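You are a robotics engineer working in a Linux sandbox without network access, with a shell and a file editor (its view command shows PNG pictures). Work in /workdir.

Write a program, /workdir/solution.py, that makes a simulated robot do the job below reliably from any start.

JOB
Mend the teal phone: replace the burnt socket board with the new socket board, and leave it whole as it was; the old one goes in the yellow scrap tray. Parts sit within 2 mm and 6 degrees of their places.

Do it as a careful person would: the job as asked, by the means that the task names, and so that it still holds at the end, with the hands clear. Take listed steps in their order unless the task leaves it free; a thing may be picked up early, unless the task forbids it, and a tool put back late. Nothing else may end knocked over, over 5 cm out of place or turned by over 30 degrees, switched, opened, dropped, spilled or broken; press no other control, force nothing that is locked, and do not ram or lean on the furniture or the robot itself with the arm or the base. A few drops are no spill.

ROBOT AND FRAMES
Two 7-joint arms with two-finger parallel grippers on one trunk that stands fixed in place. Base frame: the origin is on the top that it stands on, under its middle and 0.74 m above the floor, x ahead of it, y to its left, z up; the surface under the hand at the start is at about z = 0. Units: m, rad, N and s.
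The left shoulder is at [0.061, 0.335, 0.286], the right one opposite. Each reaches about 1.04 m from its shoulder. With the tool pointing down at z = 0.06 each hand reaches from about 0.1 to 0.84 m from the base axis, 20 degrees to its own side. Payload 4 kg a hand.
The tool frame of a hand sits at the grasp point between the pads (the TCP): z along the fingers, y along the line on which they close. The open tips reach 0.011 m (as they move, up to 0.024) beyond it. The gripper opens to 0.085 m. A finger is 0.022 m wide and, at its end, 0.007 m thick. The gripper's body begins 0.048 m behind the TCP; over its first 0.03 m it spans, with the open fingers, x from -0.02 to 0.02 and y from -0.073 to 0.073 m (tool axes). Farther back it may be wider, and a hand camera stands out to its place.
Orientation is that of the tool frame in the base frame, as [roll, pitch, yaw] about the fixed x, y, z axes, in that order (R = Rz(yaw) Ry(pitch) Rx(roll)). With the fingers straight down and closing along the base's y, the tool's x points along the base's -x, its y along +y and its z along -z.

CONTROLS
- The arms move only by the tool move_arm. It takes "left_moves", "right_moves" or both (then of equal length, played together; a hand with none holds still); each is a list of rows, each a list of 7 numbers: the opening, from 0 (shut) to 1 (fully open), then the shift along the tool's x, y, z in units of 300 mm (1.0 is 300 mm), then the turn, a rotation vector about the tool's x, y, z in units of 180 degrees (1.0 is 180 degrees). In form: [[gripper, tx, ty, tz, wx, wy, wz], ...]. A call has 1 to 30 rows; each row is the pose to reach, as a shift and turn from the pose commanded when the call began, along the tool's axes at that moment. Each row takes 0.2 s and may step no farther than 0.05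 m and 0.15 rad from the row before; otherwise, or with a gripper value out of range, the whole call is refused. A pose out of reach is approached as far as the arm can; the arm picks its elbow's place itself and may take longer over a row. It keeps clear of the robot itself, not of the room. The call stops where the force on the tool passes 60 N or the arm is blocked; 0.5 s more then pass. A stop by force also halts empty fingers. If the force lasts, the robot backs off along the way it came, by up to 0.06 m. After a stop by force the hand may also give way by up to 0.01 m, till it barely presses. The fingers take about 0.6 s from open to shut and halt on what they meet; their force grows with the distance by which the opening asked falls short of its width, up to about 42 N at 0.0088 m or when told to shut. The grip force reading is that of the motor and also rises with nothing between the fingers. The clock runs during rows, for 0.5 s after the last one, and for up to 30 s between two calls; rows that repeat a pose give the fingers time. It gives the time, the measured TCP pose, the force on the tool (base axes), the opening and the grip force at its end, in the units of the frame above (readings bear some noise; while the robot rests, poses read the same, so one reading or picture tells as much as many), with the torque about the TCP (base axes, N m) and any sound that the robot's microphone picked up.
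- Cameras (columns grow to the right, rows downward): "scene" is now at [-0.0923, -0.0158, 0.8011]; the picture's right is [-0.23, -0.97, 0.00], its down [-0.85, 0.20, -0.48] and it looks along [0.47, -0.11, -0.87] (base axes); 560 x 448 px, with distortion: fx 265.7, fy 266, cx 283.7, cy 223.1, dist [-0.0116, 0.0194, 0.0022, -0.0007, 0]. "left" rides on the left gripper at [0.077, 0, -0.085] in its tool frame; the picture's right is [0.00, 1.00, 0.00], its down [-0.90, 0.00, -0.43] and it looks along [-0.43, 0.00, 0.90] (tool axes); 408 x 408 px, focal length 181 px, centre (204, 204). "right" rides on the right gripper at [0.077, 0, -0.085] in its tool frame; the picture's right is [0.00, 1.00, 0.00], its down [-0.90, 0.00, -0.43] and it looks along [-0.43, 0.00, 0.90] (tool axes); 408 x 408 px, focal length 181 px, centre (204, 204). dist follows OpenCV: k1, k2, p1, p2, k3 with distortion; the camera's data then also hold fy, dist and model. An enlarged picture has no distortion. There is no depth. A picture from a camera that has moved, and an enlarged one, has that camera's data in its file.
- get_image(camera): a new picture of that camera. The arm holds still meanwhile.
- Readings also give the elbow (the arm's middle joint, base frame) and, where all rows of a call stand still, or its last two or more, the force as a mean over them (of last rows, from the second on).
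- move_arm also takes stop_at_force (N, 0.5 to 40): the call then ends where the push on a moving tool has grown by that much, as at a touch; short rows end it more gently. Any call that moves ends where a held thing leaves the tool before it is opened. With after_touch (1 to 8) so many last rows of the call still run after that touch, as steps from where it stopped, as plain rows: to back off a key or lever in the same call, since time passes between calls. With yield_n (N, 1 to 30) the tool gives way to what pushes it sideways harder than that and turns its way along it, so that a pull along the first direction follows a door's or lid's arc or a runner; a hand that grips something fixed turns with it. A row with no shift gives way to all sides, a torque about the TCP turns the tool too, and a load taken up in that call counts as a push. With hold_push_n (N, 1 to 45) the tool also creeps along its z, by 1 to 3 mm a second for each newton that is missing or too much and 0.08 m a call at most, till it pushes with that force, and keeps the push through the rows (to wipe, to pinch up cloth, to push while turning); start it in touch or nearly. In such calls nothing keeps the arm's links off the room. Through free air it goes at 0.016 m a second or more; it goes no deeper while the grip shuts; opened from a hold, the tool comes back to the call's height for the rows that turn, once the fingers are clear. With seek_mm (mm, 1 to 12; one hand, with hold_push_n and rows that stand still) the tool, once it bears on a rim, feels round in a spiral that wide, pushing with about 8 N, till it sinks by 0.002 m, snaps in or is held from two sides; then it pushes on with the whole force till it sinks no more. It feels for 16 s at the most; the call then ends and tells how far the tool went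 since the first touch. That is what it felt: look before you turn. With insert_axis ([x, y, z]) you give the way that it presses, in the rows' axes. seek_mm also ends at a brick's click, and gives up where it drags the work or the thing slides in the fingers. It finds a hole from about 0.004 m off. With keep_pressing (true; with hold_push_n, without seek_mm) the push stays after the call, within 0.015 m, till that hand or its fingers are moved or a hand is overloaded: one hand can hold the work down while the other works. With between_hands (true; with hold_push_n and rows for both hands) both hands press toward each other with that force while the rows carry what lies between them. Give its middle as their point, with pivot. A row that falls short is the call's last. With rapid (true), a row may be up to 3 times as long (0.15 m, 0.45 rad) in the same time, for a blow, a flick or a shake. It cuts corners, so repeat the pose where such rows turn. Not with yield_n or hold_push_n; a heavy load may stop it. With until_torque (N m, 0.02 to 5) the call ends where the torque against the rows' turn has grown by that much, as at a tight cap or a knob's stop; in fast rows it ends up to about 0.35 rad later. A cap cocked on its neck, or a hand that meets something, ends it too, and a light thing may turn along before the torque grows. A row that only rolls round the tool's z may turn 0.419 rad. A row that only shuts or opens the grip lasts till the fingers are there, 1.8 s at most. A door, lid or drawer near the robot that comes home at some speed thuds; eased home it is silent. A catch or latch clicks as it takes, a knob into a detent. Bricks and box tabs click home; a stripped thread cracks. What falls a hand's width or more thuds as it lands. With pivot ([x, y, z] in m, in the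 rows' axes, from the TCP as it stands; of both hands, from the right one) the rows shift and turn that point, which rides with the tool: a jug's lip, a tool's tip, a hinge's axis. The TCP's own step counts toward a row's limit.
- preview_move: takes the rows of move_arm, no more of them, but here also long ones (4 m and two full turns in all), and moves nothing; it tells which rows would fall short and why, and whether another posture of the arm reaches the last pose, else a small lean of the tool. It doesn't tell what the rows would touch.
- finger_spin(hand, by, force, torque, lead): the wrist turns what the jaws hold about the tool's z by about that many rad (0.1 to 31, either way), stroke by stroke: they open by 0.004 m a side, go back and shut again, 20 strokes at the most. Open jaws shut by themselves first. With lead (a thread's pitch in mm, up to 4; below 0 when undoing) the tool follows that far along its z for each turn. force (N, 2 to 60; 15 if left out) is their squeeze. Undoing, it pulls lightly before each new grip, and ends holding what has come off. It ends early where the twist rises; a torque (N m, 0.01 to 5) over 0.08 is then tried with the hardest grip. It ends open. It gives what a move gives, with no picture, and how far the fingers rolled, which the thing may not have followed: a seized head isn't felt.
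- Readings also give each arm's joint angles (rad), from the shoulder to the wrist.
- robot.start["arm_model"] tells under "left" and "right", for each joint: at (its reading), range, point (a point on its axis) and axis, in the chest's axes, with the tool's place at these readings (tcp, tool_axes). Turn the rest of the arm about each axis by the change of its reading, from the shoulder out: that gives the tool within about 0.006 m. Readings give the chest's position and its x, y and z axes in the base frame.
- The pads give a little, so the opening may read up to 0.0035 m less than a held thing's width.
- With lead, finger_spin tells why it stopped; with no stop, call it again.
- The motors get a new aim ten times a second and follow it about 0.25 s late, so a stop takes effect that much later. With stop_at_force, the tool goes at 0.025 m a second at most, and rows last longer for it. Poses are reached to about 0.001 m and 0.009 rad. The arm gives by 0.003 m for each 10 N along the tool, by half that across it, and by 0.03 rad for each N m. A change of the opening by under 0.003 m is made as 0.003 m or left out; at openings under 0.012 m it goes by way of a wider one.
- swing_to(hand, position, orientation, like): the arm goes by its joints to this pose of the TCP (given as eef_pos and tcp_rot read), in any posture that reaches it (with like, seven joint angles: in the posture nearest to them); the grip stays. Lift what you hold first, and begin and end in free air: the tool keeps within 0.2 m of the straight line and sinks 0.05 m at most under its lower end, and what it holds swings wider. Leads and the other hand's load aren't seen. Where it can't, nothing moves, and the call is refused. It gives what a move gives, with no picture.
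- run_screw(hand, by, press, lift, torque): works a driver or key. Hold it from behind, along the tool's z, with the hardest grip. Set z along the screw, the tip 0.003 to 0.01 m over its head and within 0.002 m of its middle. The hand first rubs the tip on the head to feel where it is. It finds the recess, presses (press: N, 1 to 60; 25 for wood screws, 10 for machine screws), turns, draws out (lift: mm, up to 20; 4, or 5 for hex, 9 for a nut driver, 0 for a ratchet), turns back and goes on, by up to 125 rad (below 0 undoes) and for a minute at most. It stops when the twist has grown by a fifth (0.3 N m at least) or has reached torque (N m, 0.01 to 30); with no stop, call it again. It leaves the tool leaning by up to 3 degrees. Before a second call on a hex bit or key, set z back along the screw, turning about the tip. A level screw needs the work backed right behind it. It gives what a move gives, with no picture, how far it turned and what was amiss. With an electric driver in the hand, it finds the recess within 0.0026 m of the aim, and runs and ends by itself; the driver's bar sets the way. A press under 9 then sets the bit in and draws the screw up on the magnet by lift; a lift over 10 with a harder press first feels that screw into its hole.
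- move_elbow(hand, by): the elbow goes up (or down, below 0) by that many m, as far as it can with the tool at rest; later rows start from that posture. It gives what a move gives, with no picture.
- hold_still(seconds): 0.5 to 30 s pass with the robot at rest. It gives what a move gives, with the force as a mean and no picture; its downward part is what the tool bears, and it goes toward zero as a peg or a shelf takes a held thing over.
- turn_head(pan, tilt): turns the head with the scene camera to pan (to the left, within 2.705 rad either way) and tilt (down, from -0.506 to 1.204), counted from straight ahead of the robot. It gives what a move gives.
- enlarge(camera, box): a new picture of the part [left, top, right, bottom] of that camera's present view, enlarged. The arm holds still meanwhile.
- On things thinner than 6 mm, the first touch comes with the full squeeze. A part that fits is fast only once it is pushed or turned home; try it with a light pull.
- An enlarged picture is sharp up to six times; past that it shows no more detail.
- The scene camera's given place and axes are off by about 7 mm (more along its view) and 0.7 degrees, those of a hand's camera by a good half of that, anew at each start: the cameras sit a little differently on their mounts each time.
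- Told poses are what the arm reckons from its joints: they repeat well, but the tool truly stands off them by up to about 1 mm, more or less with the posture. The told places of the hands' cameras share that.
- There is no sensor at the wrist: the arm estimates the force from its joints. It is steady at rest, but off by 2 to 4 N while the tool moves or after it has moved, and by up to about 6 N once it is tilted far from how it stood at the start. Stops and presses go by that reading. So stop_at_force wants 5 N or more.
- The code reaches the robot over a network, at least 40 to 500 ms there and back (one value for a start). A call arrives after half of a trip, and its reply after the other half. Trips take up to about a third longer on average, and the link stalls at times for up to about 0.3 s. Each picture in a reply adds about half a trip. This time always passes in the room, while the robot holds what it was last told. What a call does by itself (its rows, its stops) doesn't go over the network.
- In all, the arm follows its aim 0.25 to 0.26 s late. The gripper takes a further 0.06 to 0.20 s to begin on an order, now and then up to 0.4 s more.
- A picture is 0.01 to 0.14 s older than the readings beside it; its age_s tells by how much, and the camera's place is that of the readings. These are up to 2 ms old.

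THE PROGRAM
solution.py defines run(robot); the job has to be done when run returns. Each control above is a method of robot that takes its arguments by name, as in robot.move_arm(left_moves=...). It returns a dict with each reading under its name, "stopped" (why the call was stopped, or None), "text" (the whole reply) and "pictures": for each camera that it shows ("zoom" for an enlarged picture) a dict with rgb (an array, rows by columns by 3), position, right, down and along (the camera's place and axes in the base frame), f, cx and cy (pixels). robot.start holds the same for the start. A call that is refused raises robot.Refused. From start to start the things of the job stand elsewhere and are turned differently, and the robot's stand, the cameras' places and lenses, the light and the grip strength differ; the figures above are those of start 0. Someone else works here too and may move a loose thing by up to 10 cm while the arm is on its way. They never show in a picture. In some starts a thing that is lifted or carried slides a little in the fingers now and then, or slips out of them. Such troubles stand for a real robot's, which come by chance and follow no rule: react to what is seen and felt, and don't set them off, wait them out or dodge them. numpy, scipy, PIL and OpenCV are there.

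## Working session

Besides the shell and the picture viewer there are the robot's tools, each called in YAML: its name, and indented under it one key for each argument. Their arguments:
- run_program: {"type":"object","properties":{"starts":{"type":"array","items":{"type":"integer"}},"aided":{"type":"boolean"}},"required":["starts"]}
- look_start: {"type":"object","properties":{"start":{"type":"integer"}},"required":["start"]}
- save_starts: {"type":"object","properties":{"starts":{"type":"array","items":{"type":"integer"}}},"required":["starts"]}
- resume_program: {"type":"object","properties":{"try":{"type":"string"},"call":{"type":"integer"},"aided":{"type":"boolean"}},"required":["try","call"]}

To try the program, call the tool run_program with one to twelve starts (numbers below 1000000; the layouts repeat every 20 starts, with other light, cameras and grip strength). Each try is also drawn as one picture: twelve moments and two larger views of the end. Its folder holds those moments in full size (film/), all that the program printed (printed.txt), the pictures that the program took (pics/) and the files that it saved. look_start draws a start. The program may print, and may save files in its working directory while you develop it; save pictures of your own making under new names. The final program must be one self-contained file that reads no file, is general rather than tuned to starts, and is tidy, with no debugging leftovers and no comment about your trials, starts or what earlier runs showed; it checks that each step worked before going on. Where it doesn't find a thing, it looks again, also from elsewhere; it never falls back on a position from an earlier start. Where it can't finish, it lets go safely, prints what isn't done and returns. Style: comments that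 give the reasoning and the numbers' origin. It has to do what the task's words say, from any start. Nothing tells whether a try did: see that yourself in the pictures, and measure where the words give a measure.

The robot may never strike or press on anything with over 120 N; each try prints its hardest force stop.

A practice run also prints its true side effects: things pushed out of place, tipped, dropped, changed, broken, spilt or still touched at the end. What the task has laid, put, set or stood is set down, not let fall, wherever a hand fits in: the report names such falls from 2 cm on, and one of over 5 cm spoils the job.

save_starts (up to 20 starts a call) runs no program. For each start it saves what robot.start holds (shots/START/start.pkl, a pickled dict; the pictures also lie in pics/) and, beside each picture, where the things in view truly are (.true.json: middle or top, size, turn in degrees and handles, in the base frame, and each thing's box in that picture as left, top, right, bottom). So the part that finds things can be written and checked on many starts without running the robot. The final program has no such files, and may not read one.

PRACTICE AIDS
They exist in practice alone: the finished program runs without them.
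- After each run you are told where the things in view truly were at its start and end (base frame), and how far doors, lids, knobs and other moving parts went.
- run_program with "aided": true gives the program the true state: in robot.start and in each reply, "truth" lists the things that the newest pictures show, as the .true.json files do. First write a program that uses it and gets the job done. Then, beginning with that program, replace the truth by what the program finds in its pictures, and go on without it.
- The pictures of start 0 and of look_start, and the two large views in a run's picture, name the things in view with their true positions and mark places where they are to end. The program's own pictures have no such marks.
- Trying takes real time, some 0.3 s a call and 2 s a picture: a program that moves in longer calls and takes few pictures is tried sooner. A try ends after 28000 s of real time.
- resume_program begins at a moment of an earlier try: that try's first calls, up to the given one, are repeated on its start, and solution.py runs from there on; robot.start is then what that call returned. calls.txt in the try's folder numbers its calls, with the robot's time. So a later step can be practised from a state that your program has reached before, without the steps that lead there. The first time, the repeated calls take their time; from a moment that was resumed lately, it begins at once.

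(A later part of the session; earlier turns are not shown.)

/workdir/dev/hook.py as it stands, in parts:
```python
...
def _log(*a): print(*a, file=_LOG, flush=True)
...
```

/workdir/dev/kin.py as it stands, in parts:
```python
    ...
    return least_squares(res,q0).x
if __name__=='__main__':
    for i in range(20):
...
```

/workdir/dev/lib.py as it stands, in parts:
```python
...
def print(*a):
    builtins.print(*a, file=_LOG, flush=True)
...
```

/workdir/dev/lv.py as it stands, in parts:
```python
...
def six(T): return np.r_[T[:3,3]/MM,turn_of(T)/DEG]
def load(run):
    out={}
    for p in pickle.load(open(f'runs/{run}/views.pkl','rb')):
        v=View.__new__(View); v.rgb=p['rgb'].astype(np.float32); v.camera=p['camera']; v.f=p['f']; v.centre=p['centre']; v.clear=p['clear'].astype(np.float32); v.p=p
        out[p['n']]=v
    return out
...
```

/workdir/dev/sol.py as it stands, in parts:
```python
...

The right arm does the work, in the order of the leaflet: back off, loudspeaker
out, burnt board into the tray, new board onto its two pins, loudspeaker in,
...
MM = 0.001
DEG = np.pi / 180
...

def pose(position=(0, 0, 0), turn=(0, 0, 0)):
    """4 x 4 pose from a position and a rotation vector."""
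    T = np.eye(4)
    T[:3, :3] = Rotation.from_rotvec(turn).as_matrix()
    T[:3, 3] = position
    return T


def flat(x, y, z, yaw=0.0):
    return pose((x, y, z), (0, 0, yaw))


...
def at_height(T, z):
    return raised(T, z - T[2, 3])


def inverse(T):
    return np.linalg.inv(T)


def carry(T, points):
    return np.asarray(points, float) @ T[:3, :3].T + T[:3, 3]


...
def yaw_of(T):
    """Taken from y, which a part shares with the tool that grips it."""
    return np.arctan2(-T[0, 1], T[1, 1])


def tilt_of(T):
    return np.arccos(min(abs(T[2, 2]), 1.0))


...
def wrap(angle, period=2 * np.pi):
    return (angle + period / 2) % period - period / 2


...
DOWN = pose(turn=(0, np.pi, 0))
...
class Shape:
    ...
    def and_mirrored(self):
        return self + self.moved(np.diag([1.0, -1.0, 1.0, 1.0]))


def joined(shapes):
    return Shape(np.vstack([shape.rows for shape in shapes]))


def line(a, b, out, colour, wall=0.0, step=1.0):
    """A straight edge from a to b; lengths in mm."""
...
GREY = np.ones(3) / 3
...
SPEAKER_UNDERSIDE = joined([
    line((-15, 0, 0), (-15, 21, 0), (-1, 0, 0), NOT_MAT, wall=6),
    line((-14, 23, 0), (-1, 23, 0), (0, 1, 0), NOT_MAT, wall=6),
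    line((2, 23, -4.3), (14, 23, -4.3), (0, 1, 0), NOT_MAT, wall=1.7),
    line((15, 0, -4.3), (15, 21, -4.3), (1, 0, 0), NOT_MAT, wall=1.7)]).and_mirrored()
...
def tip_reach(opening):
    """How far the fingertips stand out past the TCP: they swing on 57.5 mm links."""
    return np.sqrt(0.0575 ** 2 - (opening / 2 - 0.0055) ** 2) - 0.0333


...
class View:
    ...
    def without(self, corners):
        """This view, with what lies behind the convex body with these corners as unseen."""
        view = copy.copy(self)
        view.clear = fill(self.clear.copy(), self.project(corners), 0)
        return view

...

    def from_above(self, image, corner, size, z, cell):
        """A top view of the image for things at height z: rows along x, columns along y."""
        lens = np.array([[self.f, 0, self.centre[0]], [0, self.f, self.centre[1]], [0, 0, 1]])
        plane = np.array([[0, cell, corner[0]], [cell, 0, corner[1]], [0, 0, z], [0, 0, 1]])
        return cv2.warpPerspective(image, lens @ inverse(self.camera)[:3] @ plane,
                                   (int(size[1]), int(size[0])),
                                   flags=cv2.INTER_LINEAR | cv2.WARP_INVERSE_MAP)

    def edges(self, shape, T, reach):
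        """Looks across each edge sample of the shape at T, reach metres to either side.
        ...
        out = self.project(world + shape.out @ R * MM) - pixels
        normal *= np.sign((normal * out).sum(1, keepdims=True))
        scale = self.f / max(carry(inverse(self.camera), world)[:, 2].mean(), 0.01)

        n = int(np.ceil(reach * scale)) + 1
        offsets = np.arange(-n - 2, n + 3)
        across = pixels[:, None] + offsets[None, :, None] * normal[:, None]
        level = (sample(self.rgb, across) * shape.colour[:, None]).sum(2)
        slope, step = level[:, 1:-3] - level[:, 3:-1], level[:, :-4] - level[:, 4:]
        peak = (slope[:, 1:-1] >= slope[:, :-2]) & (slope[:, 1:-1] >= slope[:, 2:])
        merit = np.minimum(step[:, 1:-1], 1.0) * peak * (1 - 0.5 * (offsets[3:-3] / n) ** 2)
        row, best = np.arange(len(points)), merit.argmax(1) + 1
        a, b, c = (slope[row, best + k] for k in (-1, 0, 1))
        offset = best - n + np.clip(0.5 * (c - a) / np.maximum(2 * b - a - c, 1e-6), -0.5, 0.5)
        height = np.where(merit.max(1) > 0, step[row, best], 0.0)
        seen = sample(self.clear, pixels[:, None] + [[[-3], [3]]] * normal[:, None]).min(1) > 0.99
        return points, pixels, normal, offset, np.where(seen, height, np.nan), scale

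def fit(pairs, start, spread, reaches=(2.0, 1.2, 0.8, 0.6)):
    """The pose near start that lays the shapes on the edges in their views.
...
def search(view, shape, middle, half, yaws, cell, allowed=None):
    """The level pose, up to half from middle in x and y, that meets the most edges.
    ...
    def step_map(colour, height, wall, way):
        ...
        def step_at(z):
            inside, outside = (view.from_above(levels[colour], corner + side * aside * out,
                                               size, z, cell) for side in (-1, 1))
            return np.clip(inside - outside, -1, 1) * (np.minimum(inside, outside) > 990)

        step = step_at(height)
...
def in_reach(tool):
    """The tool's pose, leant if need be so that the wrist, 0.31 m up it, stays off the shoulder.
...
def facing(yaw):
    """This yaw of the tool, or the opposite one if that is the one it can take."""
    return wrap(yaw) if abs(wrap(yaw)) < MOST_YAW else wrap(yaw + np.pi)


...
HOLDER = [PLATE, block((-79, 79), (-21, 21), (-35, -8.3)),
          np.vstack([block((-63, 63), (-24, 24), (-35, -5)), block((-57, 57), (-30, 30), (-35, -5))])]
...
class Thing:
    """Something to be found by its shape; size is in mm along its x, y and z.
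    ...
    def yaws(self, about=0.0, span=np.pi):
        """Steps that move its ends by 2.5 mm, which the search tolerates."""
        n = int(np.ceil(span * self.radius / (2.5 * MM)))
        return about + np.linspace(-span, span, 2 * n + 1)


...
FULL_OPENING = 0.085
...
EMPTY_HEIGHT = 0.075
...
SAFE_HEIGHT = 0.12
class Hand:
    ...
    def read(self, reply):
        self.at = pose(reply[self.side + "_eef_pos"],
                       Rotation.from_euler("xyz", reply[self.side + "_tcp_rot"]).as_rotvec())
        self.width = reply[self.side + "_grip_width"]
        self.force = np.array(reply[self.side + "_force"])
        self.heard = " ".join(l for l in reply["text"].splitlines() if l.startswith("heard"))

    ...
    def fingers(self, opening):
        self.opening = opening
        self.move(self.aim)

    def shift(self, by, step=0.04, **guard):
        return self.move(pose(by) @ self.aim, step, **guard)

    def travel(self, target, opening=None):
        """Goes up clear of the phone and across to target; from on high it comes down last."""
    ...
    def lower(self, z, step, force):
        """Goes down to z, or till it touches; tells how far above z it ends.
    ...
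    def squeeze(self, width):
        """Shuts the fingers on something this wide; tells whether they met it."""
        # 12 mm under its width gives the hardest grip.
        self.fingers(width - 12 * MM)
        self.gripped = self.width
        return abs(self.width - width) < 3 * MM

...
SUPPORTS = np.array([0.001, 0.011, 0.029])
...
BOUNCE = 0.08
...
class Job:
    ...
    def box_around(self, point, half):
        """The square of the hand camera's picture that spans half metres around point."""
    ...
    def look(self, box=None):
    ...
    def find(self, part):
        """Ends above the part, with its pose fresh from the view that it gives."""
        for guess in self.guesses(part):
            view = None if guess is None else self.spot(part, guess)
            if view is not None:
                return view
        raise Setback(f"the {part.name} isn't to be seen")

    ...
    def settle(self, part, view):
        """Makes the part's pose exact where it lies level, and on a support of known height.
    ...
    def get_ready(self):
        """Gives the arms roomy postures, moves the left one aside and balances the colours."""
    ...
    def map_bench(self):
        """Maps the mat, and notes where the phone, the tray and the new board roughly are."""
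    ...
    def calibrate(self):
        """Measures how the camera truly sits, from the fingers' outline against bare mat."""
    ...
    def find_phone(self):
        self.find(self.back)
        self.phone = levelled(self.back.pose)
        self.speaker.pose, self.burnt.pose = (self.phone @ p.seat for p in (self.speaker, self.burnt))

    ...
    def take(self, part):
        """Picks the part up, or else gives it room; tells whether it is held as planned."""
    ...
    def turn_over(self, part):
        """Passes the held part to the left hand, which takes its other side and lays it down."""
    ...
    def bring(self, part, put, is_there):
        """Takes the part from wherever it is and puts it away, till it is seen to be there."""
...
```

View /workdir/pics/a.png

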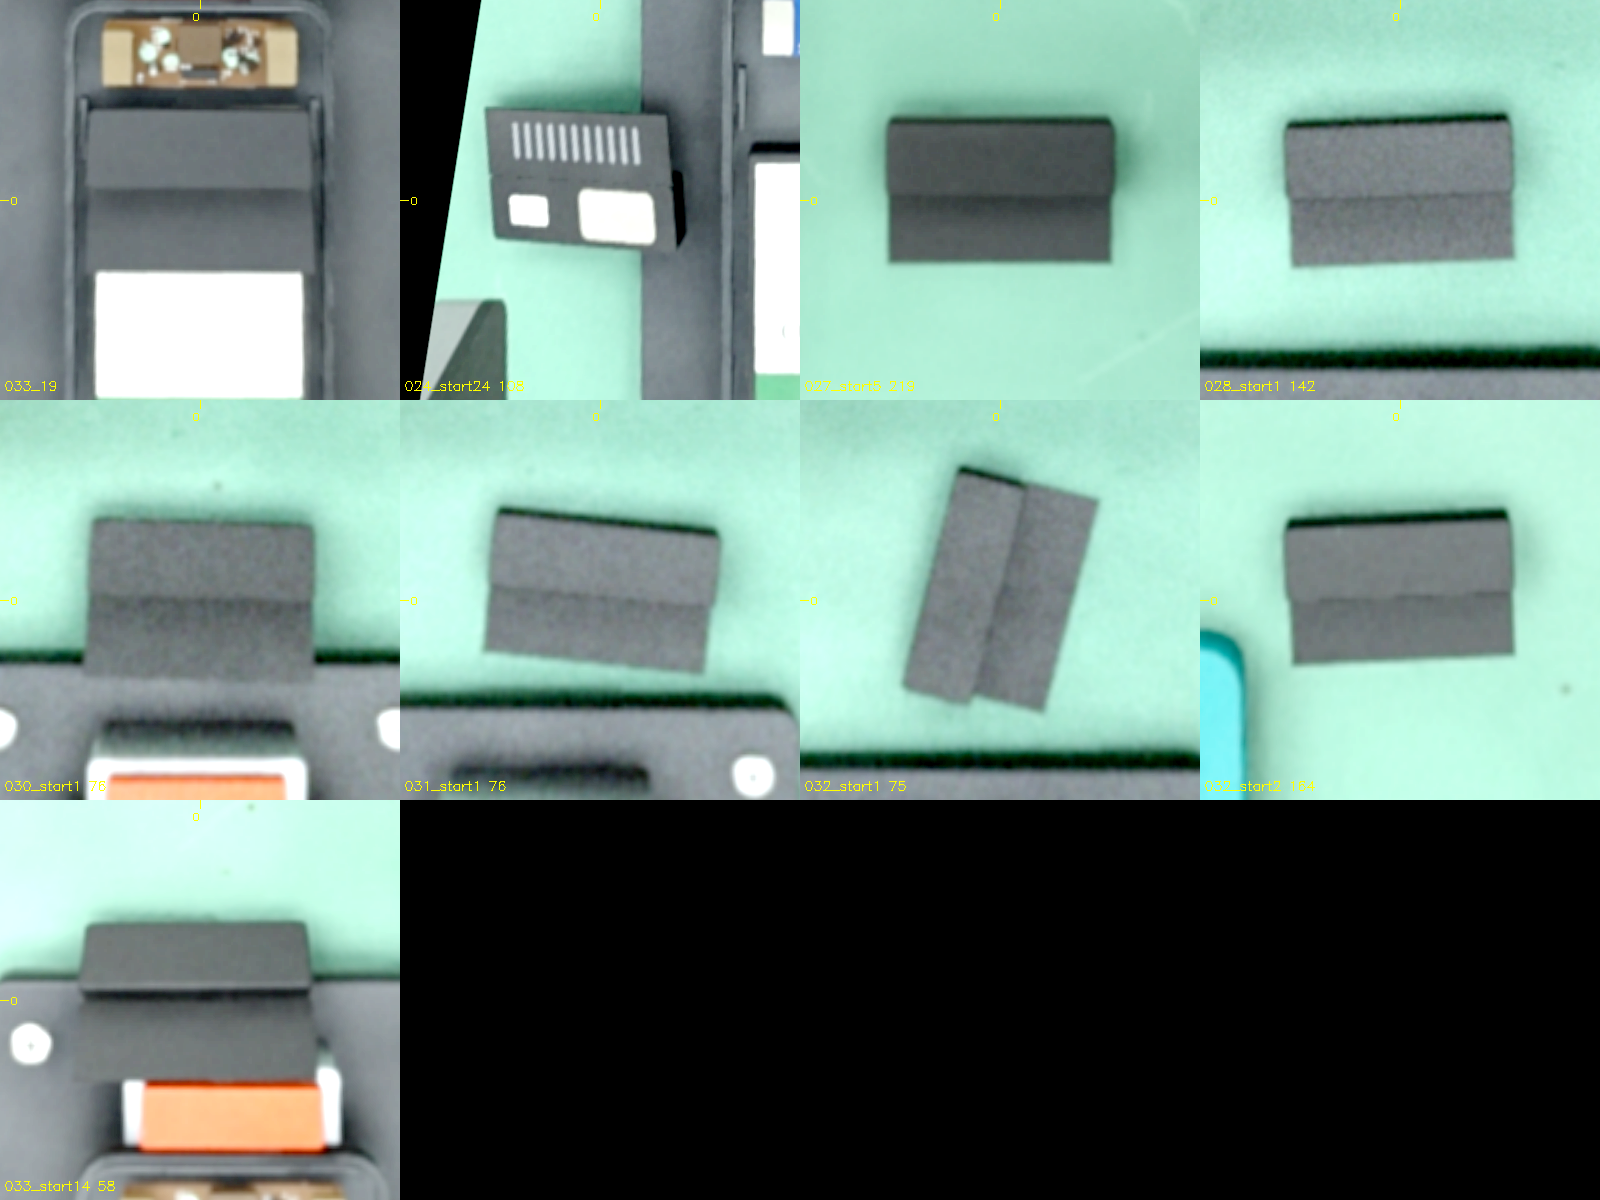

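```bash
cd /workdir; export PYTHONPATH=dev:$PYTHONPATH; grep -A60 'slipped out' runs/020_start3/log.txt | grep 'fit.*q\(0.[7-9]\|1\)' | head -3; python - <<'EOF'
s=open('dev/sol.py').read()
old="""        slope, step = level[:, 1:-3] - level[:, 3:-1], level[:, :-4] - level[:, 4:]
"""
new="""        slope, step = self.step(level[:, 1:-3], level[:, 3:-1]), self.step(level[:, :-4], level[:, 4:])
"""
assert old in s; s=s.replace(old,new)
old="""            return np.clip(inside - outside, -1, 1) * (np.minimum(inside, outside) > 990)
"""
new="""            return np.clip(view.step(inside - 1000, outside - 1000), -1, 1) * (np.minimum(inside, outside) > 990)
"""
assert old in s; s=s.replace(old,new)
old="""    def from_above(self, image, corner, size, z, cell):"""
new="""    def in_the_dark(self):
        \"\"\"This view for black things on black, where only light and shade tell an edge.

        A step of a tenth either way counts in full, unless the inside isn't black.
        \"\"\"
        view = copy.copy(self)
        view.rgb = 10 * np.log(cv2.GaussianBlur(self.rgb, (0, 0), 0.7).max(2, keepdims=True).repeat(3, 2) / 90 + 0.05)
        view.step = lambda inside, outside: abs(inside - outside) - 10 * np.maximum(inside, 0)
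        return view

    @staticmethod
    def step(inside, outside):
        return inside - outside

    def from_above(self, image, corner, size, z, cell):"""
s=s.replace(old,new,1)
open('dev/sol.py','w').write(s)
EOF
cat > dev/dk.py <<'EOF'
from lv import *
import glob,re,os,time
DARK=joined([
    line((-15, 0, 0), (-15, 21, 0), (-1, 0, 0), GREY,step=1.5),
    line((-14, 23, 0), (-1, 23, 0), (0, 1, 0), GREY),
    line((1, 0, 0), (1, 21, 0), (1, 0, 0), GREY,step=1.5),
    line((2, 23, -4.3), (14, 23, -4.3), (0, 1, 0), GREY),
    line((15, 0, -4.3), (15, 21, -4.3), (1, 0, 0), GREY,step=1.5)]).and_mirrored()
th=Thing('',[0],(30,46,6))
def rec(v,near,shape=DARK):
    sight=(v.in_the_dark(),shape); out=[]
    for z in 0.006+SUPPORTS:
        score,rough=search(*sight,(*near[:2],z),BOUNCE,th.yaws(),MM)
        for tilt in [(0,0,0),(0.3,0,0),(-0.3,0,0),(0,0.3,0),(0,-0.3,0)]:
            T,share=fit([sight],rough@pose(turn=tilt),(5,5,5,12,12,8),(4,3,2,1.5,1,0.8,0.6))
            out.append((share,score,T))
    return max(out,key=lambda o:o[0])
if __name__=='__main__':
  ims=[]
  for run,n in [('033_start19',73),('030_start1',76),('033_start14',58),('032_start1',75),('027_start5',219),('033_start8',115),('033_start8',117),('024_start24',108)]:
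    v=load(run)[n]; t=time.time(); q,s,T=rec(v,v.p['at'][:3,3]); print(run,n,'q%.2f s%.2f'%(q,s),six(T),time.time()-t)
    d=v.in_the_dark(); vv=copy.copy(d); 
    im=np.clip((d.rgb+15)*14,0,255).astype(np.uint8).copy()
    pts,pix,nor,off,h,sc=d.edges(DARK,T,1*MM)
    for p,hh in zip(pix,h): im[int(np.clip(round(p[1]),0,407)),int(np.clip(round(p[0]),0,407))]=(0,255,0) if hh>0.25 else (0,0,255)
    ims.append(im)
  cv2.imwrite('pics/a.png',np.vstack([np.hstack(ims[i:i+4]) for i in range(0,len(ims),4)]))
EOF
python dev/dk.py
```

```text
033_start19 73 q0.88 s0.97 [ 249.36  -40.21   35.05    9.42    2.89 -178.77] 0.5348515510559082
030_start1 76 q0.83 s0.94 [173.06 -38.82  11.44  -4.95   4.81 177.28] 0.5139362812042236
033_start14 58 q0.85 s0.89 [237.4  -47.34  15.55   4.34 -40.09   0.31] 0.5107746124267578
032_start1 75 q0.87 s0.94 [153.35 -34.83   8.23   2.41   4.04  75.91] 0.5088558197021484
027_start5 219 q0.76 s0.82 [308.7  161.34   4.44  -0.98  -4.25  -0.21] 0.5112512111663818
033_start8 115 q0.55 s0.73 [286.62 -84.1   15.91 -11.81  18.02 173.35] 0.5105102062225342
033_start8 117 q0.67 s0.74 [272.83 -84.87  36.24 -13.69   6.03 176.16] 0.5275142192840576
024_start24 108 q0.83 s0.80 [225.68 -39.97  42.09  20.83   5.36 176.59] 0.5523228645324707
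```

View /workdir/pics/a.png

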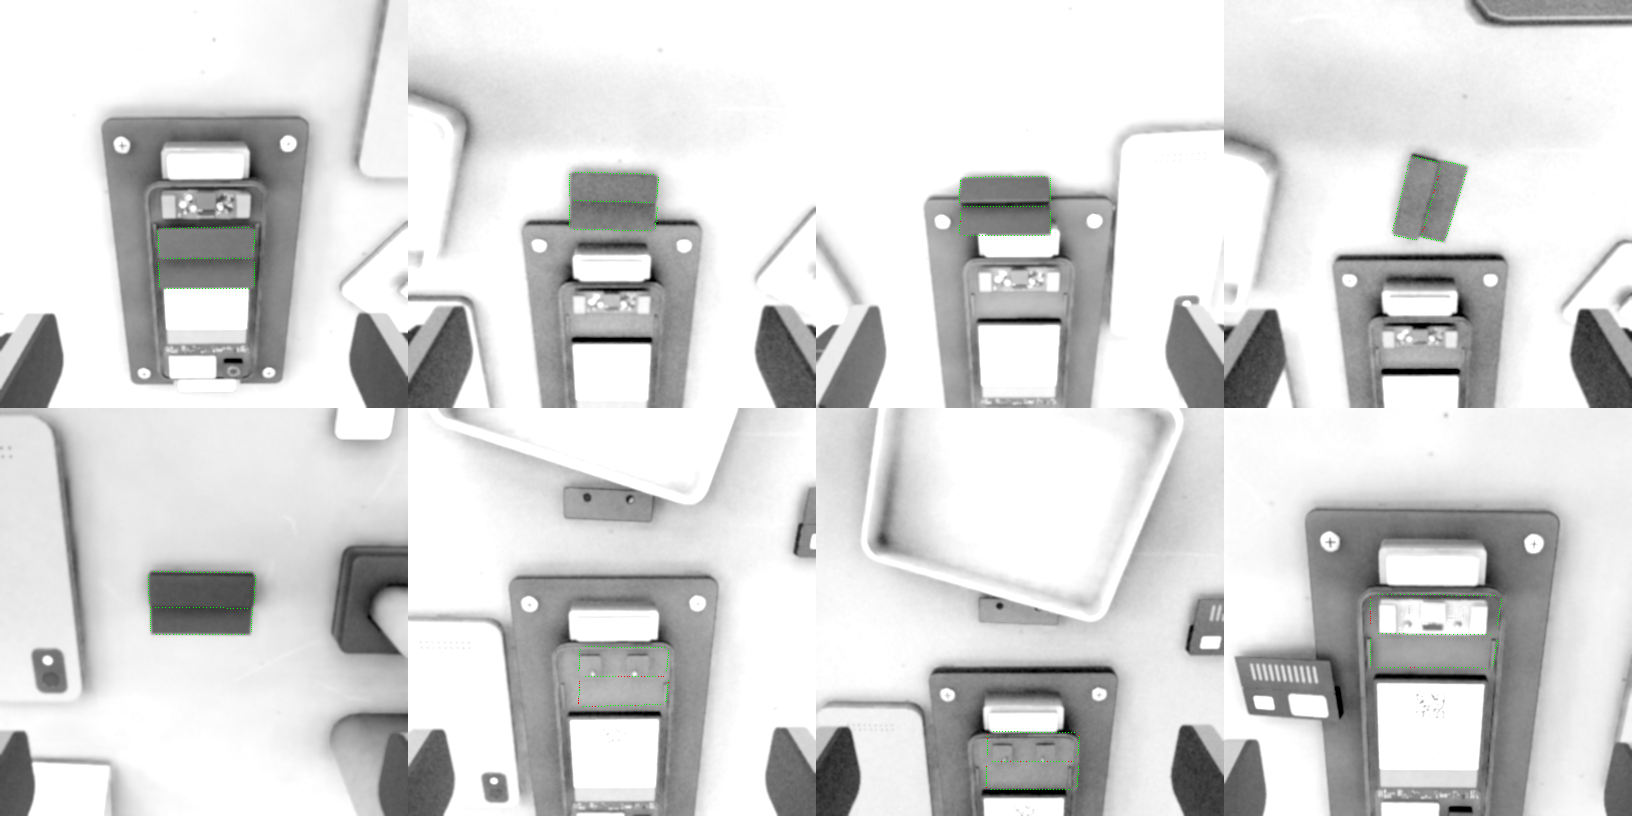

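```bash
cd /workdir; cat > dev/e_dark.py <<'EOF'

# ==== experiment: lays the speaker upside down on the holder, and takes pictures
def _truth(job):
    t = [t for t in job.robot._r.get_image(camera='right')['truth'] if 'centre' in t and 'loudspeaker' in t['name']]
    return t[0] if t else None
def _run(robot):
    job = Job(robot); hand = job.hand; s = job.speaker
    rng = np.random.default_rng(int(abs(job.whole['position'][0] * 1e7)) % 100003)
    job.get_ready(); job.map_bench(); job.calibrate(); job.find_phone()
    job.bring(job.back, job.park, job.on_mat)
    job.settle(s, job.find(s)); job.take(s); job.turn_over(s)
    where = s.pose[:2, 3]; fails = 0
    for k in range(22):
        hand.travel(in_reach(flat(*where, SAFE_HEIGHT) @ DOWN), FULL_OPENING)
        t = _truth(job)
        if t is None: return
        c = np.array(t['centre']); yaw = facing(wrap((t['yaw'] + 90) * DEG, np.pi))
        if k and not fails:
            _log('==== SAMPLE', t['centre'], t['yaw'], t['tilt'], robot.n + 1)
            job.look(job.box_around(np.r_[where, 0.006], s.radius + BOUNCE))
            hand.travel(in_reach(flat(*c[:2], max(c[2] + 0.05, EMPTY_HEIGHT), yaw) @ DOWN), s.opening)
            _log('==== CLOSE', robot.n + 1)
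            job.look(job.box_around(c, s.radius + 0.018))
        dx = [0, 0.01, -0.01, 0][fails]
        tool = in_reach(flat(*c[:2], c[2] - 0.004 + tip_reach(0.046), yaw) @ flat(dx, 0, 0) @ DOWN)
        hand.travel(at_height(tool, EMPTY_HEIGHT + 0.005), 0.054 if fails < 3 else 0.075)
        hand.lower(tool[2, 3], 3 * MM, 7)
        where = c[:2]
        if not hand.squeeze(0.046):
            fails += 1
            hand.fingers(0.06)
            if fails > 3: return
            continue
        fails = 0
        hand.shift((0, 0, 0.075 - hand.at[2, 3]), 0.01)
        if t['tilt'] < 90:
            s.pose = flat(*hand.at[:2, 3], 0.075 - 0.018, yaw); hand.held = s; hand.hold = inverse(hand.at) @ s.pose
            try: job.turn_over(s)
            except Setback: pass
            where = s.pose[:2, 3]; fails = 1
            continue
        where = carry(job.phone, (rng.uniform(-0.075, 0.0), rng.uniform(-0.035, 0.035) * rng.choice([0.3, 1]), 0))[:2]
        hand.travel(in_reach(flat(*where, 0.072, rng.normal() * rng.choice([5, 40]) * DEG) @ DOWN))
        hand.lower(0.058, 3 * MM, 7)
        hand.fingers(0.056)
EOF
cat dev/sol.py dev/hook.py dev/e_dark.py > solution.py
```

```text
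(no output)
```

run_program:
  starts: [1,4,14,17]
  aided: true

```text
start 1: the program ran to its end; ended at 199 s after 135 calls; force stops 0; side effects: none; picture: runs/034_start1/film.png
truly, at the start (base frame, m): new socket board middle [0.223, 0.094, 0.015], turned -119.0 degrees; teal phone back middle [0.274, -0.04, 0.031], turned -90.0 degrees; yellow scrap tray top [0.153, -0.177, 0.004], turned -110.0 degrees; leaflet middle [0.488, -0.149, 0.133], turned -87.0 degrees; pencil middle [0.599, 0.236, 0.089], turned -9.0 degrees; pen middle [0.613, 0.208, 0.075], turned 49.0 degrees; pen middle [0.639, 0.204, 0.075], turned 111.0 degrees; pencil middle [0.662, 0.225, 0.089], turned 170.0 degrees; marker pen middle [0.627, 0.247, 0.072], turned 37.0 degrees; blue metal sleeve middle [0.381, 0.285, 0.043], turned -90.0 degrees; purple round cell middle [0.304, 0.241, 0.037], turned -90.0 degrees; pot of pens middle [0.63, 0.231, 0.049], turned -70.0 degrees; purple round cell middle [0.304, 0.273, 0.037], turned -90.0 degrees; yellow scrap tray middle [0.153, -0.177, 0.011], turned -110.0 degrees; small parts board middle [0.223, 0.094, 0.007], turned -119.0 degrees; purple round cell middle [0.304, 0.305, 0.037], turned -90.0 degrees
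truly, at the end (base frame, m): new socket board middle [0.223, 0.094, 0.015], turned -119.0 degrees; loudspeaker module middle [0.267, -0.093, 0.01], turned -93.0 degrees; teal phone back middle [0.3, -0.158, 0.004], turned -90.0 degrees; burnt socket board middle [0.223, -0.04, 0.03], turned -90.0 degrees; yellow scrap tray top [0.153, -0.177, 0.004], turned -110.0 degrees; yellow scrap tray middle [0.153, -0.177, 0.011], turned -110.0 degrees; small parts board middle [0.223, 0.094, 0.007], turned -119.0 degrees; leaflet middle [0.488, -0.149, 0.133], turned -87.0 degrees; orange dust cap middle [0.234, 0.22, 0.005], turned -90.0 degrees; purple round cell middle [0.304, 0.369, 0.037], turned -90.0 degrees; purple round cell middle [0.304, 0.241, 0.037], turned -90.0 degrees; purple round cell middle [0.304, 0.337, 0.037], turned -90.0 degrees; blue metal sleeve middle [0.381, 0.285, 0.043], turned -90.0 degrees; purple round cell middle [0.304, 0.305, 0.037], turned -90.0 degrees; purple round cell middle [0.304, 0.273, 0.037], turned -90.0 degrees; leaflet middle [0.548, 0.5, 0.133], turned -90.0 degrees

start 4: the program ran to its end; ended at 184 s after 118 calls; force stops 0; side effects: none; picture: runs/034_start4/film.png
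truly, at the start (base frame, m): new socket board middle [0.128, 0.075, 0.015], turned -122.0 degrees; teal phone back middle [0.274, -0.04, 0.031], turned -90.0 degrees; yellow scrap tray top [0.214, -0.232, 0.004], turned -99.0 degrees; leaflet middle [0.528, -0.096, 0.133], turned -81.0 degrees; purple round cell middle [0.304, 0.241, 0.037], turned -90.0 degrees; blue metal sleeve middle [0.381, 0.285, 0.043], turned -90.0 degrees; purple round cell middle [0.304, 0.273, 0.037], turned -90.0 degrees; pencil middle [0.599, 0.236, 0.089], turned -9.0 degrees; yellow scrap tray middle [0.214, -0.232, 0.011], turned -99.0 degrees; pen middle [0.613, 0.208, 0.075], turned 49.0 degrees; purple round cell middle [0.304, 0.305, 0.037], turned -90.0 degrees; orange dust cap middle [0.234, 0.22, 0.005], turned -90.0 degrees; pen middle [0.639, 0.204, 0.075], turned 111.0 degrees; purple round cell middle [0.304, 0.337, 0.037], turned -90.0 degrees; black cell holder middle [0.304, 0.305, 0.008], turned -90.0 degrees; orange dust cap middle [0.179, 0.22, 0.005], turned -90.0 degrees
truly, at the end (base frame, m): new socket board middle [0.128, 0.075, 0.015], turned -122.0 degrees; loudspeaker module middle [0.172, 0.002, 0.009], turned -59.0 degrees; teal phone back middle [0.275, 0.08, 0.004], turned -89.0 degrees; burnt socket board middle [0.223, -0.04, 0.03], turned -90.0 degrees; yellow scrap tray top [0.214, -0.232, 0.004], turned -99.0 degrees; small parts board middle [0.128, 0.075, 0.007], turned -122.0 degrees; orange dust cap middle [0.179, 0.22, 0.005], turned -90.0 degrees; orange dust cap middle [0.234, 0.22, 0.005], turned -90.0 degrees; yellow scrap tray middle [0.214, -0.232, 0.011], turned -99.0 degrees; purple round cell middle [0.304, 0.241, 0.037],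 turned -90.0 degrees; purple round cell middle [0.304, 0.273, 0.037], turned -90.0 degrees; purple round cell middle [0.304, 0.369, 0.037], turned -90.0 degrees; purple round cell middle [0.304, 0.337, 0.037], turned -90.0 degrees; grey top cap middle [0.179, 0.325, 0.004], turned -90.0 degrees; blue metal sleeve middle [0.381, 0.285, 0.043], turned -90.0 degrees; white cell spacer middle [0.234, 0.325, 0.011], turned -90.0 degrees

start 14: the program ran to its end; ended at 188 s after 121 calls; force stops 0; side effects: none; picture: runs/034_start14/film.png
truly, at the start (base frame, m): new socket board middle [0.358, 0.105, 0.015], turned -71.0 degrees; teal phone back middle [0.324, -0.04, 0.031], turned -90.0 degrees; yellow scrap tray top [0.292, -0.2, 0.004], turned -71.0 degrees; leaflet middle [0.61, -0.146, 0.133], turned -89.0 degrees; purple round cell middle [0.354, 0.241, 0.037], turned -90.0 degrees; blue metal sleeve middle [0.431, 0.285, 0.043], turned -90.0 degrees; pencil middle [0.649, 0.236, 0.089], turned -9.0 degrees; purple round cell middle [0.354, 0.273, 0.037], turned -90.0 degrees; small parts board middle [0.358, 0.105, 0.007], turned -71.0 degrees; pen middle [0.663, 0.208, 0.075], turned 49.0 degrees; purple round cell middle [0.354, 0.305, 0.037], turned -90.0 degrees; pen middle [0.689, 0.204, 0.075], turned 111.0 degrees; purple round cell middle [0.354, 0.337, 0.037], turned -90.0 degrees; orange dust cap middle [0.284, 0.22, 0.005], turned -90.0 degrees; marker pen middle [0.677, 0.247, 0.072], turned 37.0 degrees; black cell holder middle [0.354, 0.305, 0.008], turned -90.0 degrees
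truly, at the end (base frame, m): new socket board middle [0.358, 0.105, 0.015], turned -71.0 degrees; loudspeaker module middle [0.29, 0.018, 0.009], turned 93.0 degrees; teal phone back middle [0.239, 0.08, 0.004], turned -90.0 degrees; burnt socket board middle [0.273, -0.04, 0.03], turned -89.0 degrees; yellow scrap tray top [0.292, -0.2, 0.004], turned -71.0 degrees; small parts board middle [0.358, 0.105, 0.007], turned -71.0 degrees; orange dust cap middle [0.284, 0.22, 0.005], turned -90.0 degrees; orange dust cap middle [0.229, 0.22, 0.005], turned -90.0 degrees; yellow scrap tray middle [0.292, -0.2, 0.011], turned -71.0 degrees; purple round cell middle [0.354, 0.241, 0.037], turned -90.0 degrees; purple round cell middle [0.354, 0.273, 0.037], turned -90.0 degrees; purple round cell middle [0.354, 0.305, 0.037], turned -90.0 degrees; black cell holder middle [0.354, 0.305, 0.008], turned -90.0 degrees; blue metal sleeve middle [0.431, 0.285, 0.043], turned -90.0 degrees; white cell spacer middle [0.284, 0.325, 0.011], turned -90.0 degrees; purple round cell middle [0.354, 0.369, 0.037], turned -90.0 degrees

start 17: the program ran to its end; ended at 329 s after 193 calls; force stops 0; side effects: none; picture: runs/034_start17/film.png
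truly, at the start (base frame, m): new socket board middle [0.269, 0.06, 0.015], turned -111.0 degrees; teal phone back middle [0.274, -0.09, 0.031], turned -90.0 degrees; yellow scrap tray top [0.261, -0.236, 0.004], turned -126.0 degrees; leaflet middle [0.495, -0.097, 0.133], turned -94.0 degrees; pencil middle [0.599, 0.186, 0.089], turned -9.0 degrees; pen middle [0.613, 0.158, 0.075], turned 49.0 degrees; pen middle [0.639, 0.154, 0.075], turned 111.0 degrees; pencil middle [0.662, 0.175, 0.089], turned 170.0 degrees; marker pen middle [0.627, 0.197, 0.072], turned 37.0 degrees; pen middle [0.649, 0.202, 0.075], turned -132.0 degrees; blue metal sleeve middle [0.381, 0.235, 0.043], turned -90.0 degrees; purple round cell middle [0.304, 0.191, 0.037], turned -90.0 degrees; yellow scrap tray middle [0.261, -0.236, 0.011], turned -126.0 degrees; pot of pens middle [0.63, 0.181, 0.049], turned -70.0 degrees; purple round cell middle [0.304, 0.223, 0.037], turned -90.0 degrees; small parts board middle [0.269, 0.06, 0.007], turned -111.0 degrees
truly, at the end (base frame, m): new socket board middle [0.269, 0.06, 0.015], turned -111.0 degrees; loudspeaker module middle [0.268, -0.134, 0.019], turned 70.0 degrees; teal phone back middle [0.144, 0.012, 0.004], turned -90.0 degrees; burnt socket board middle [0.223, -0.09, 0.03], turned -89.0 degrees; yellow scrap tray top [0.261, -0.236, 0.004], turned -126.0 degrees; yellow scrap tray middle [0.261, -0.236, 0.011], turned -126.0 degrees; small parts board middle [0.269, 0.06, 0.007], turned -111.0 degrees; leaflet middle [0.495, -0.097, 0.133], turned -94.0 degrees; orange dust cap middle [0.234, 0.17, 0.005], turned -90.0 degrees; orange dust cap middle [0.179, 0.17, 0.005], turned -90.0 degrees; purple round cell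 middle [0.304, 0.191, 0.037], turned -90.0 degrees; purple round cell middle [0.304, 0.319, 0.037], turned -90.0 degrees; leaflet middle [0.548, 0.45, 0.133], turned -90.0 degrees; purple round cell middle [0.304, 0.287, 0.037], turned -90.0 degrees; purple round cell middle [0.304, 0.255, 0.037], turned -90.0 degrees; purple round cell middle [0.304, 0.223, 0.037], turned -90.0 degrees
```

```bash
cd /workdir; export PYTHONPATH=dev:$PYTHONPATH; cat > dev/dks.py <<'EOF'
from lv import *
import glob,re,os
def samples(pattern='runs/03[4-9]*'):
    out=[]
    for d in sorted(glob.glob(pattern)):
        run=d.split('/')[1]
        if not os.path.exists(d+'/views.pkl'): continue
        txt=open(d+'/log.txt').read()
        ms=re.findall(r'==== SAMPLE \[([^\]]*)\] (\S+) (\S+) (\d+)\n(?:.*\n)*?==== CLOSE (\d+)',txt)
        if not ms: continue
        V=load(run)
        for c,yaw,tilt,n,m in ms: out.append((run,np.array(eval(c)),float(yaw),float(tilt),V[int(n)],V[int(m)]))
    return out
if __name__=='__main__':
    ims=[]
    for run,c,yaw,tilt,a,b in samples():
        im=np.clip((np.log(b.rgb+5)-np.log(20))/(np.log(130)-np.log(20))*255,0,255).astype(np.uint8)[...,::-1].copy(); im=cv2.resize(im,(300,300),interpolation=cv2.INTER_AREA)
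        cv2.putText(im,f'{len(ims)} z{c[2]*1000:.0f} t{tilt:.0f}',(4,290),0,0.5,(0,255,255),1); ims.append(im)
    print(len(ims))
    while len(ims)%6: ims.append(ims[0]*0)
    cv2.imwrite('pics/a.png',np.vstack([np.hstack(ims[i:i+6]) for i in range(0,len(ims),6)]))
EOF
python dev/dks.py
```

```text
7
```

View /workdir/pics/a.png

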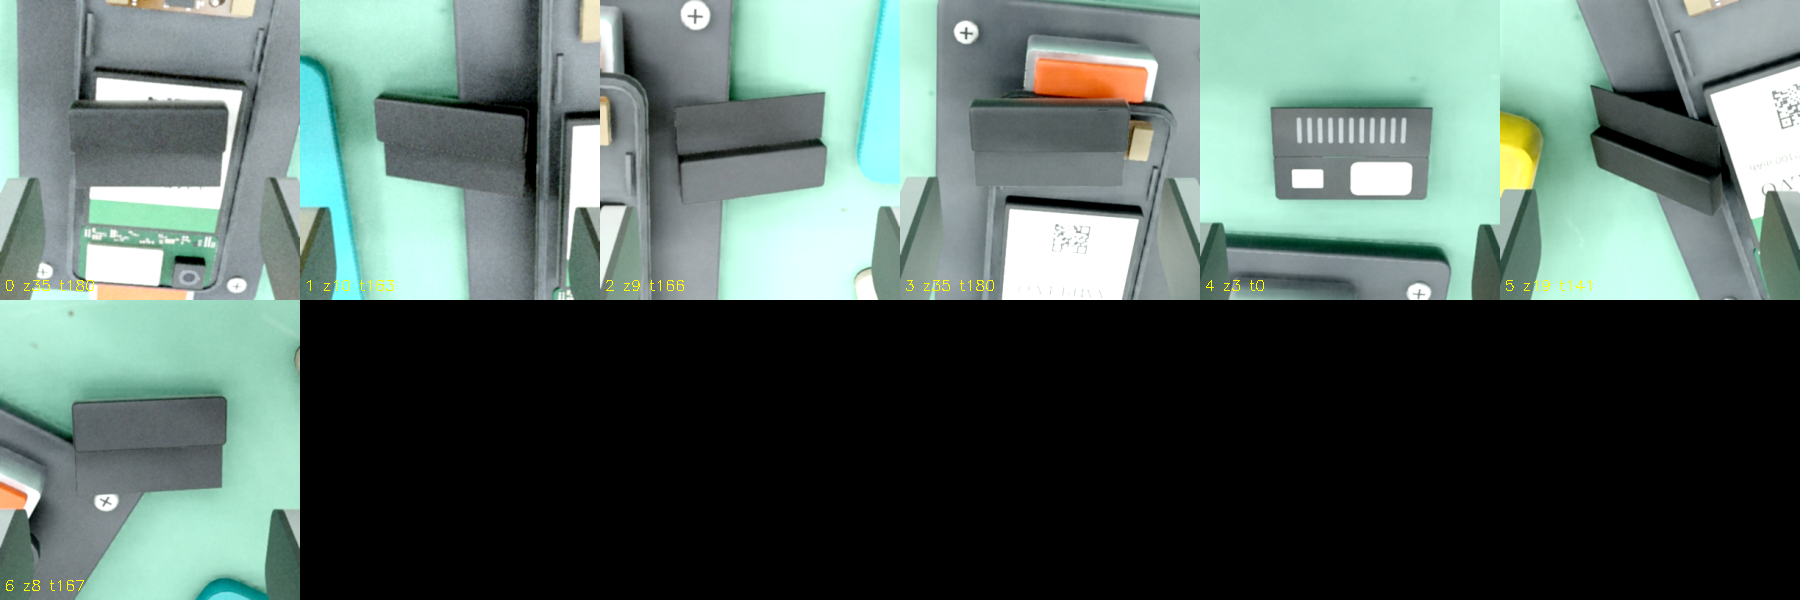

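```bash
cd /workdir; export PYTHONPATH=dev:$PYTHONPATH; cat > dev/dk2.py <<'EOF'
from dks import *
from dk import DARK,th
import pickle
def tilts(): return [(0,0,0),(0.3,0,0),(-0.3,0,0),(0,0.3,0),(0,-0.3,0)]
def rec(sight,near):
    out=[]
    for z in 0.006+SUPPORTS:
        score,rough=search(*sight,(*near[:2],z),BOUNCE,th.yaws(),MM)
        for tilt in tilts():
            T,share=fit([sight],rough@pose(turn=tilt),(5,5,5,12,12,8),(4,3,2,1.5,1,0.8,0.6))
            out.append((share,score,T))
    return max(out,key=lambda o:o[0])
def spot(sight,guess):
    starts=[search(*sight,guess[:3,3],0.012,th.yaws(yaw_of(guess)+turn,10*DEG),0.7*MM)[1] for turn in (0,np.pi)]
    return max((fit([sight],s,(3,3,3,5,5,4)) for s in [guess,*starts]),key=lambda f:f[1])
def err(T,c,yaw,tilt): return 'd %s yaw %4.0f tilt %3.0f/%3.0f'%(((carry(T,(0,0,-0.003))-c)/MM).round(1), wrap(yaw_of(T)-(yaw+90)*DEG)/DEG, tilt_of(T)/DEG,180-tilt)
S=samples()
for run,n,m,c,y,t in [('033_start19',73,None,(0.249,-0.04,0.035),-90,160)]: S.append((run,np.array(c),y,t,load(run)[n],None))
if __name__=='__main__':
  for i,(run,c,yaw,tilt,a,b) in enumerate(S):
    if tilt<90: continue
    hold=carry(a.p['phone'],np.vstack(HOLDER))
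    for name,f in [('old ',lambda v:(v.without(hold),SPEAKER_UNDERSIDE)),('dark',lambda v:(v.in_the_dark(),DARK))]:
        q,s,T=rec(f(a),a.p['at'][:3,3]); line=f'{i} {name} q{q:.2f} s{s:.2f} '+err(T,c,yaw,tilt)
        if b is not None: T,q=spot(f(b),T); line+=f' | q{q:.2f} '+err(T,c,yaw,tilt)
        print(line)
EOF
python dev/dk2.py
```

```text
0 old  q0.47 s0.31 d [-14.9 -57.8  -2.6] yaw   80 tilt   9/  0 | q0.00 d [-14.9 -57.8  -2.6] yaw   80 tilt   9/  0
0 dark q0.78 s0.91 d [ 0.2 -0.8 -1.4] yaw   -1 tilt   3/  0 | q0.87 d [ 0.9 -0.6 -1.2] yaw   -0 tilt   1/  0
1 old  q0.64 s0.37 d [-9.2 -4.8 22.2] yaw   -8 tilt  20/ 17 | q0.64 d [-11.8  -7.   21.9] yaw   -9 tilt  20/ 17
1 dark q0.71 s0.91 d [-39.   51.6  28.2] yaw -174 tilt  24/ 17 | q0.46 d [-35.2  46.8  28.3] yaw    8 tilt   1/ 17
2 old  q1.00 s0.43 d [-0.5  0.4 -0.8] yaw   -0 tilt  15/ 14 | q0.99 d [ 0.2  0.4 -0.9] yaw   -0 tilt  15/ 14
2 dark q0.67 s0.90 d [ -6.8 -60.1  12.1] yaw  178 tilt   8/ 14 | q0.54 d [ -5.5 -53.8  12.3] yaw  179 tilt   6/ 14
3 old  q0.35 s0.27 d [-60.9  59.6  -2.8] yaw   79 tilt  14/  0 | q0.00 d [-60.9  59.6  -2.8] yaw   79 tilt  14/  0
3 dark q0.65 s0.76 d [-22.8  13.3 -27.5] yaw   -5 tilt  30/  0 | q0.68 d [-36.7   8.3 -28.4] yaw   -6 tilt   2/  0
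5 old  q0.48 s0.22 d [-3.7 -3.1 -0. ] yaw   96 tilt  36/ 39 | q0.45 d [-2.8 -3.2  0.5] yaw   96 tilt  37/ 39
5 dark q0.79 s0.96 d [-32.1  47.   -8.6] yaw   20 tilt   7/ 39 | q0.68 d [-19.9  39.1  -9.8] yaw -161 tilt   9/ 39
6 old  q1.00 s0.38 d [-1.2 -0.1  1. ] yaw   -0 tilt  17/ 13 | q1.00 d [ 0.4  0.2 -0.6] yaw    0 tilt  10/ 13
6 dark q0.83 s0.92 d [-2.1 -0.1  3.3] yaw  178 tilt  15/ 13 | q0.87 d [-1.4 -0.5  1. ] yaw -178 tilt   5/ 13
7 old  q0.39 s0.25 d [-83.3  51.3  -2.9] yaw  -86 tilt  12/ 20
7 dark q0.88 s0.97 d [ 0.7 -0.1 -2.9] yaw -179 tilt   6/ 20
```

```bash
cd /workdir; export PYTHONPATH=dev:$PYTHONPATH; cat > dev/dk3.py <<'EOF'
from dk2 import *
def roomy(v,z,r=0.012):
    black=np.uint8((v.rgb.max(2)<85)&(np.ptp(v.rgb,axis=2)<22)&(v.clear>0))
    def allowed(x,y):
        top=v.from_above(black,(x[0,0]-0.02,y[0,0]-0.02),(x.size+40,y.size+40),z,MM)
        return (cv2.distanceTransform(top,cv2.DIST_L2,3)*MM>r)[20:-20,20:-20]
    return allowed
def rec(v,sight,near):
    out=[]
    for z in 0.006+SUPPORTS:
        score,rough=search(*sight,(*near[:2],z),BOUNCE,th.yaws(),MM,roomy(v,z))
        for tilt in tilts():
            T,share=fit([sight],rough@pose(turn=tilt),(5,5,5,12,12,8),(4,3,2,1.5,1,0.8,0.6))
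            out.append((share,score,T))
    return max(out,key=lambda o:o[0])
if __name__=='__main__':
  ims=[]
  for i,(run,c,yaw,tilt,a,b) in enumerate(S):
    f=lambda v:(v.in_the_dark(),DARK)
    q,s,T=rec(a,f(a),a.p['at'][:3,3]); line=f'{i} q{q:.2f} s{s:.2f} '+err(T,c,yaw,tilt)
    d=a.in_the_dark(); im=np.clip((d.rgb+12)*18,0,255).astype(np.uint8).copy()
    pts,pix,nor,off,h,sc=d.edges(DARK,T,1*MM)
    for p,hh in zip(pix,h): im[int(np.clip(round(p[1]),0,407)),int(np.clip(round(p[0]),0,407))]=(0,255,0) if hh>0.25 else (0,0,255)
    ims.append(im)
    if b is not None: T,q=spot(f(b),T); line+=f' | q{q:.2f} '+err(T,c,yaw,tilt)
    print(line)
  cv2.imwrite('pics/a.png',np.vstack([np.hstack(ims[i:i+4]) for i in range(0,len(ims),4)]))
EOF
python dev/dk3.py
```

```text
0 q0.78 s0.91 d [ 0.2 -0.8 -1.4] yaw   -1 tilt   3/  0 | q0.87 d [ 0.9 -0.6 -1.2] yaw   -0 tilt   1/  0
1 q0.72 s0.74 d [-14.3   8.9  32.9] yaw   -1 tilt  15/ 17 | q0.60 d [-12.5   7.1  28.1] yaw    1 tilt  20/ 17
2 q0.68 s0.70 d [-6.7 -5.6 14.2] yaw    3 tilt   8/ 14 | q0.78 d [-9.4 -4.8 19.2] yaw    5 tilt  16/ 14
3 q0.69 s0.76 d [-1.3  0.2  5.2] yaw -172 tilt  26/  0 | q0.89 d [-3.3 -0.1  3.6] yaw    1 tilt   2/  0
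4 q0.56 s0.65 d [ 64.1 -52.8 -10.2] yaw  -95 tilt  32/180 | q0.22 d [ 78.  -39.1  -9.4] yaw   79 tilt   6/180
5 q0.54 s0.64 d [-53.   10.1   5.7] yaw  -70 tilt  30/ 39 | q0.64 d [-45.3  12.8   7.2] yaw  110 tilt   5/ 39
6 q0.85 s0.84 d [-1.9 -0.1  2.4] yaw  179 tilt  14/ 13 | q0.88 d [-1.3 -0.5  0.8] yaw -178 tilt   5/ 13
7 q0.88 s0.97 d [ 0.7 -0.1 -2.9] yaw -179 tilt   6/ 20
```

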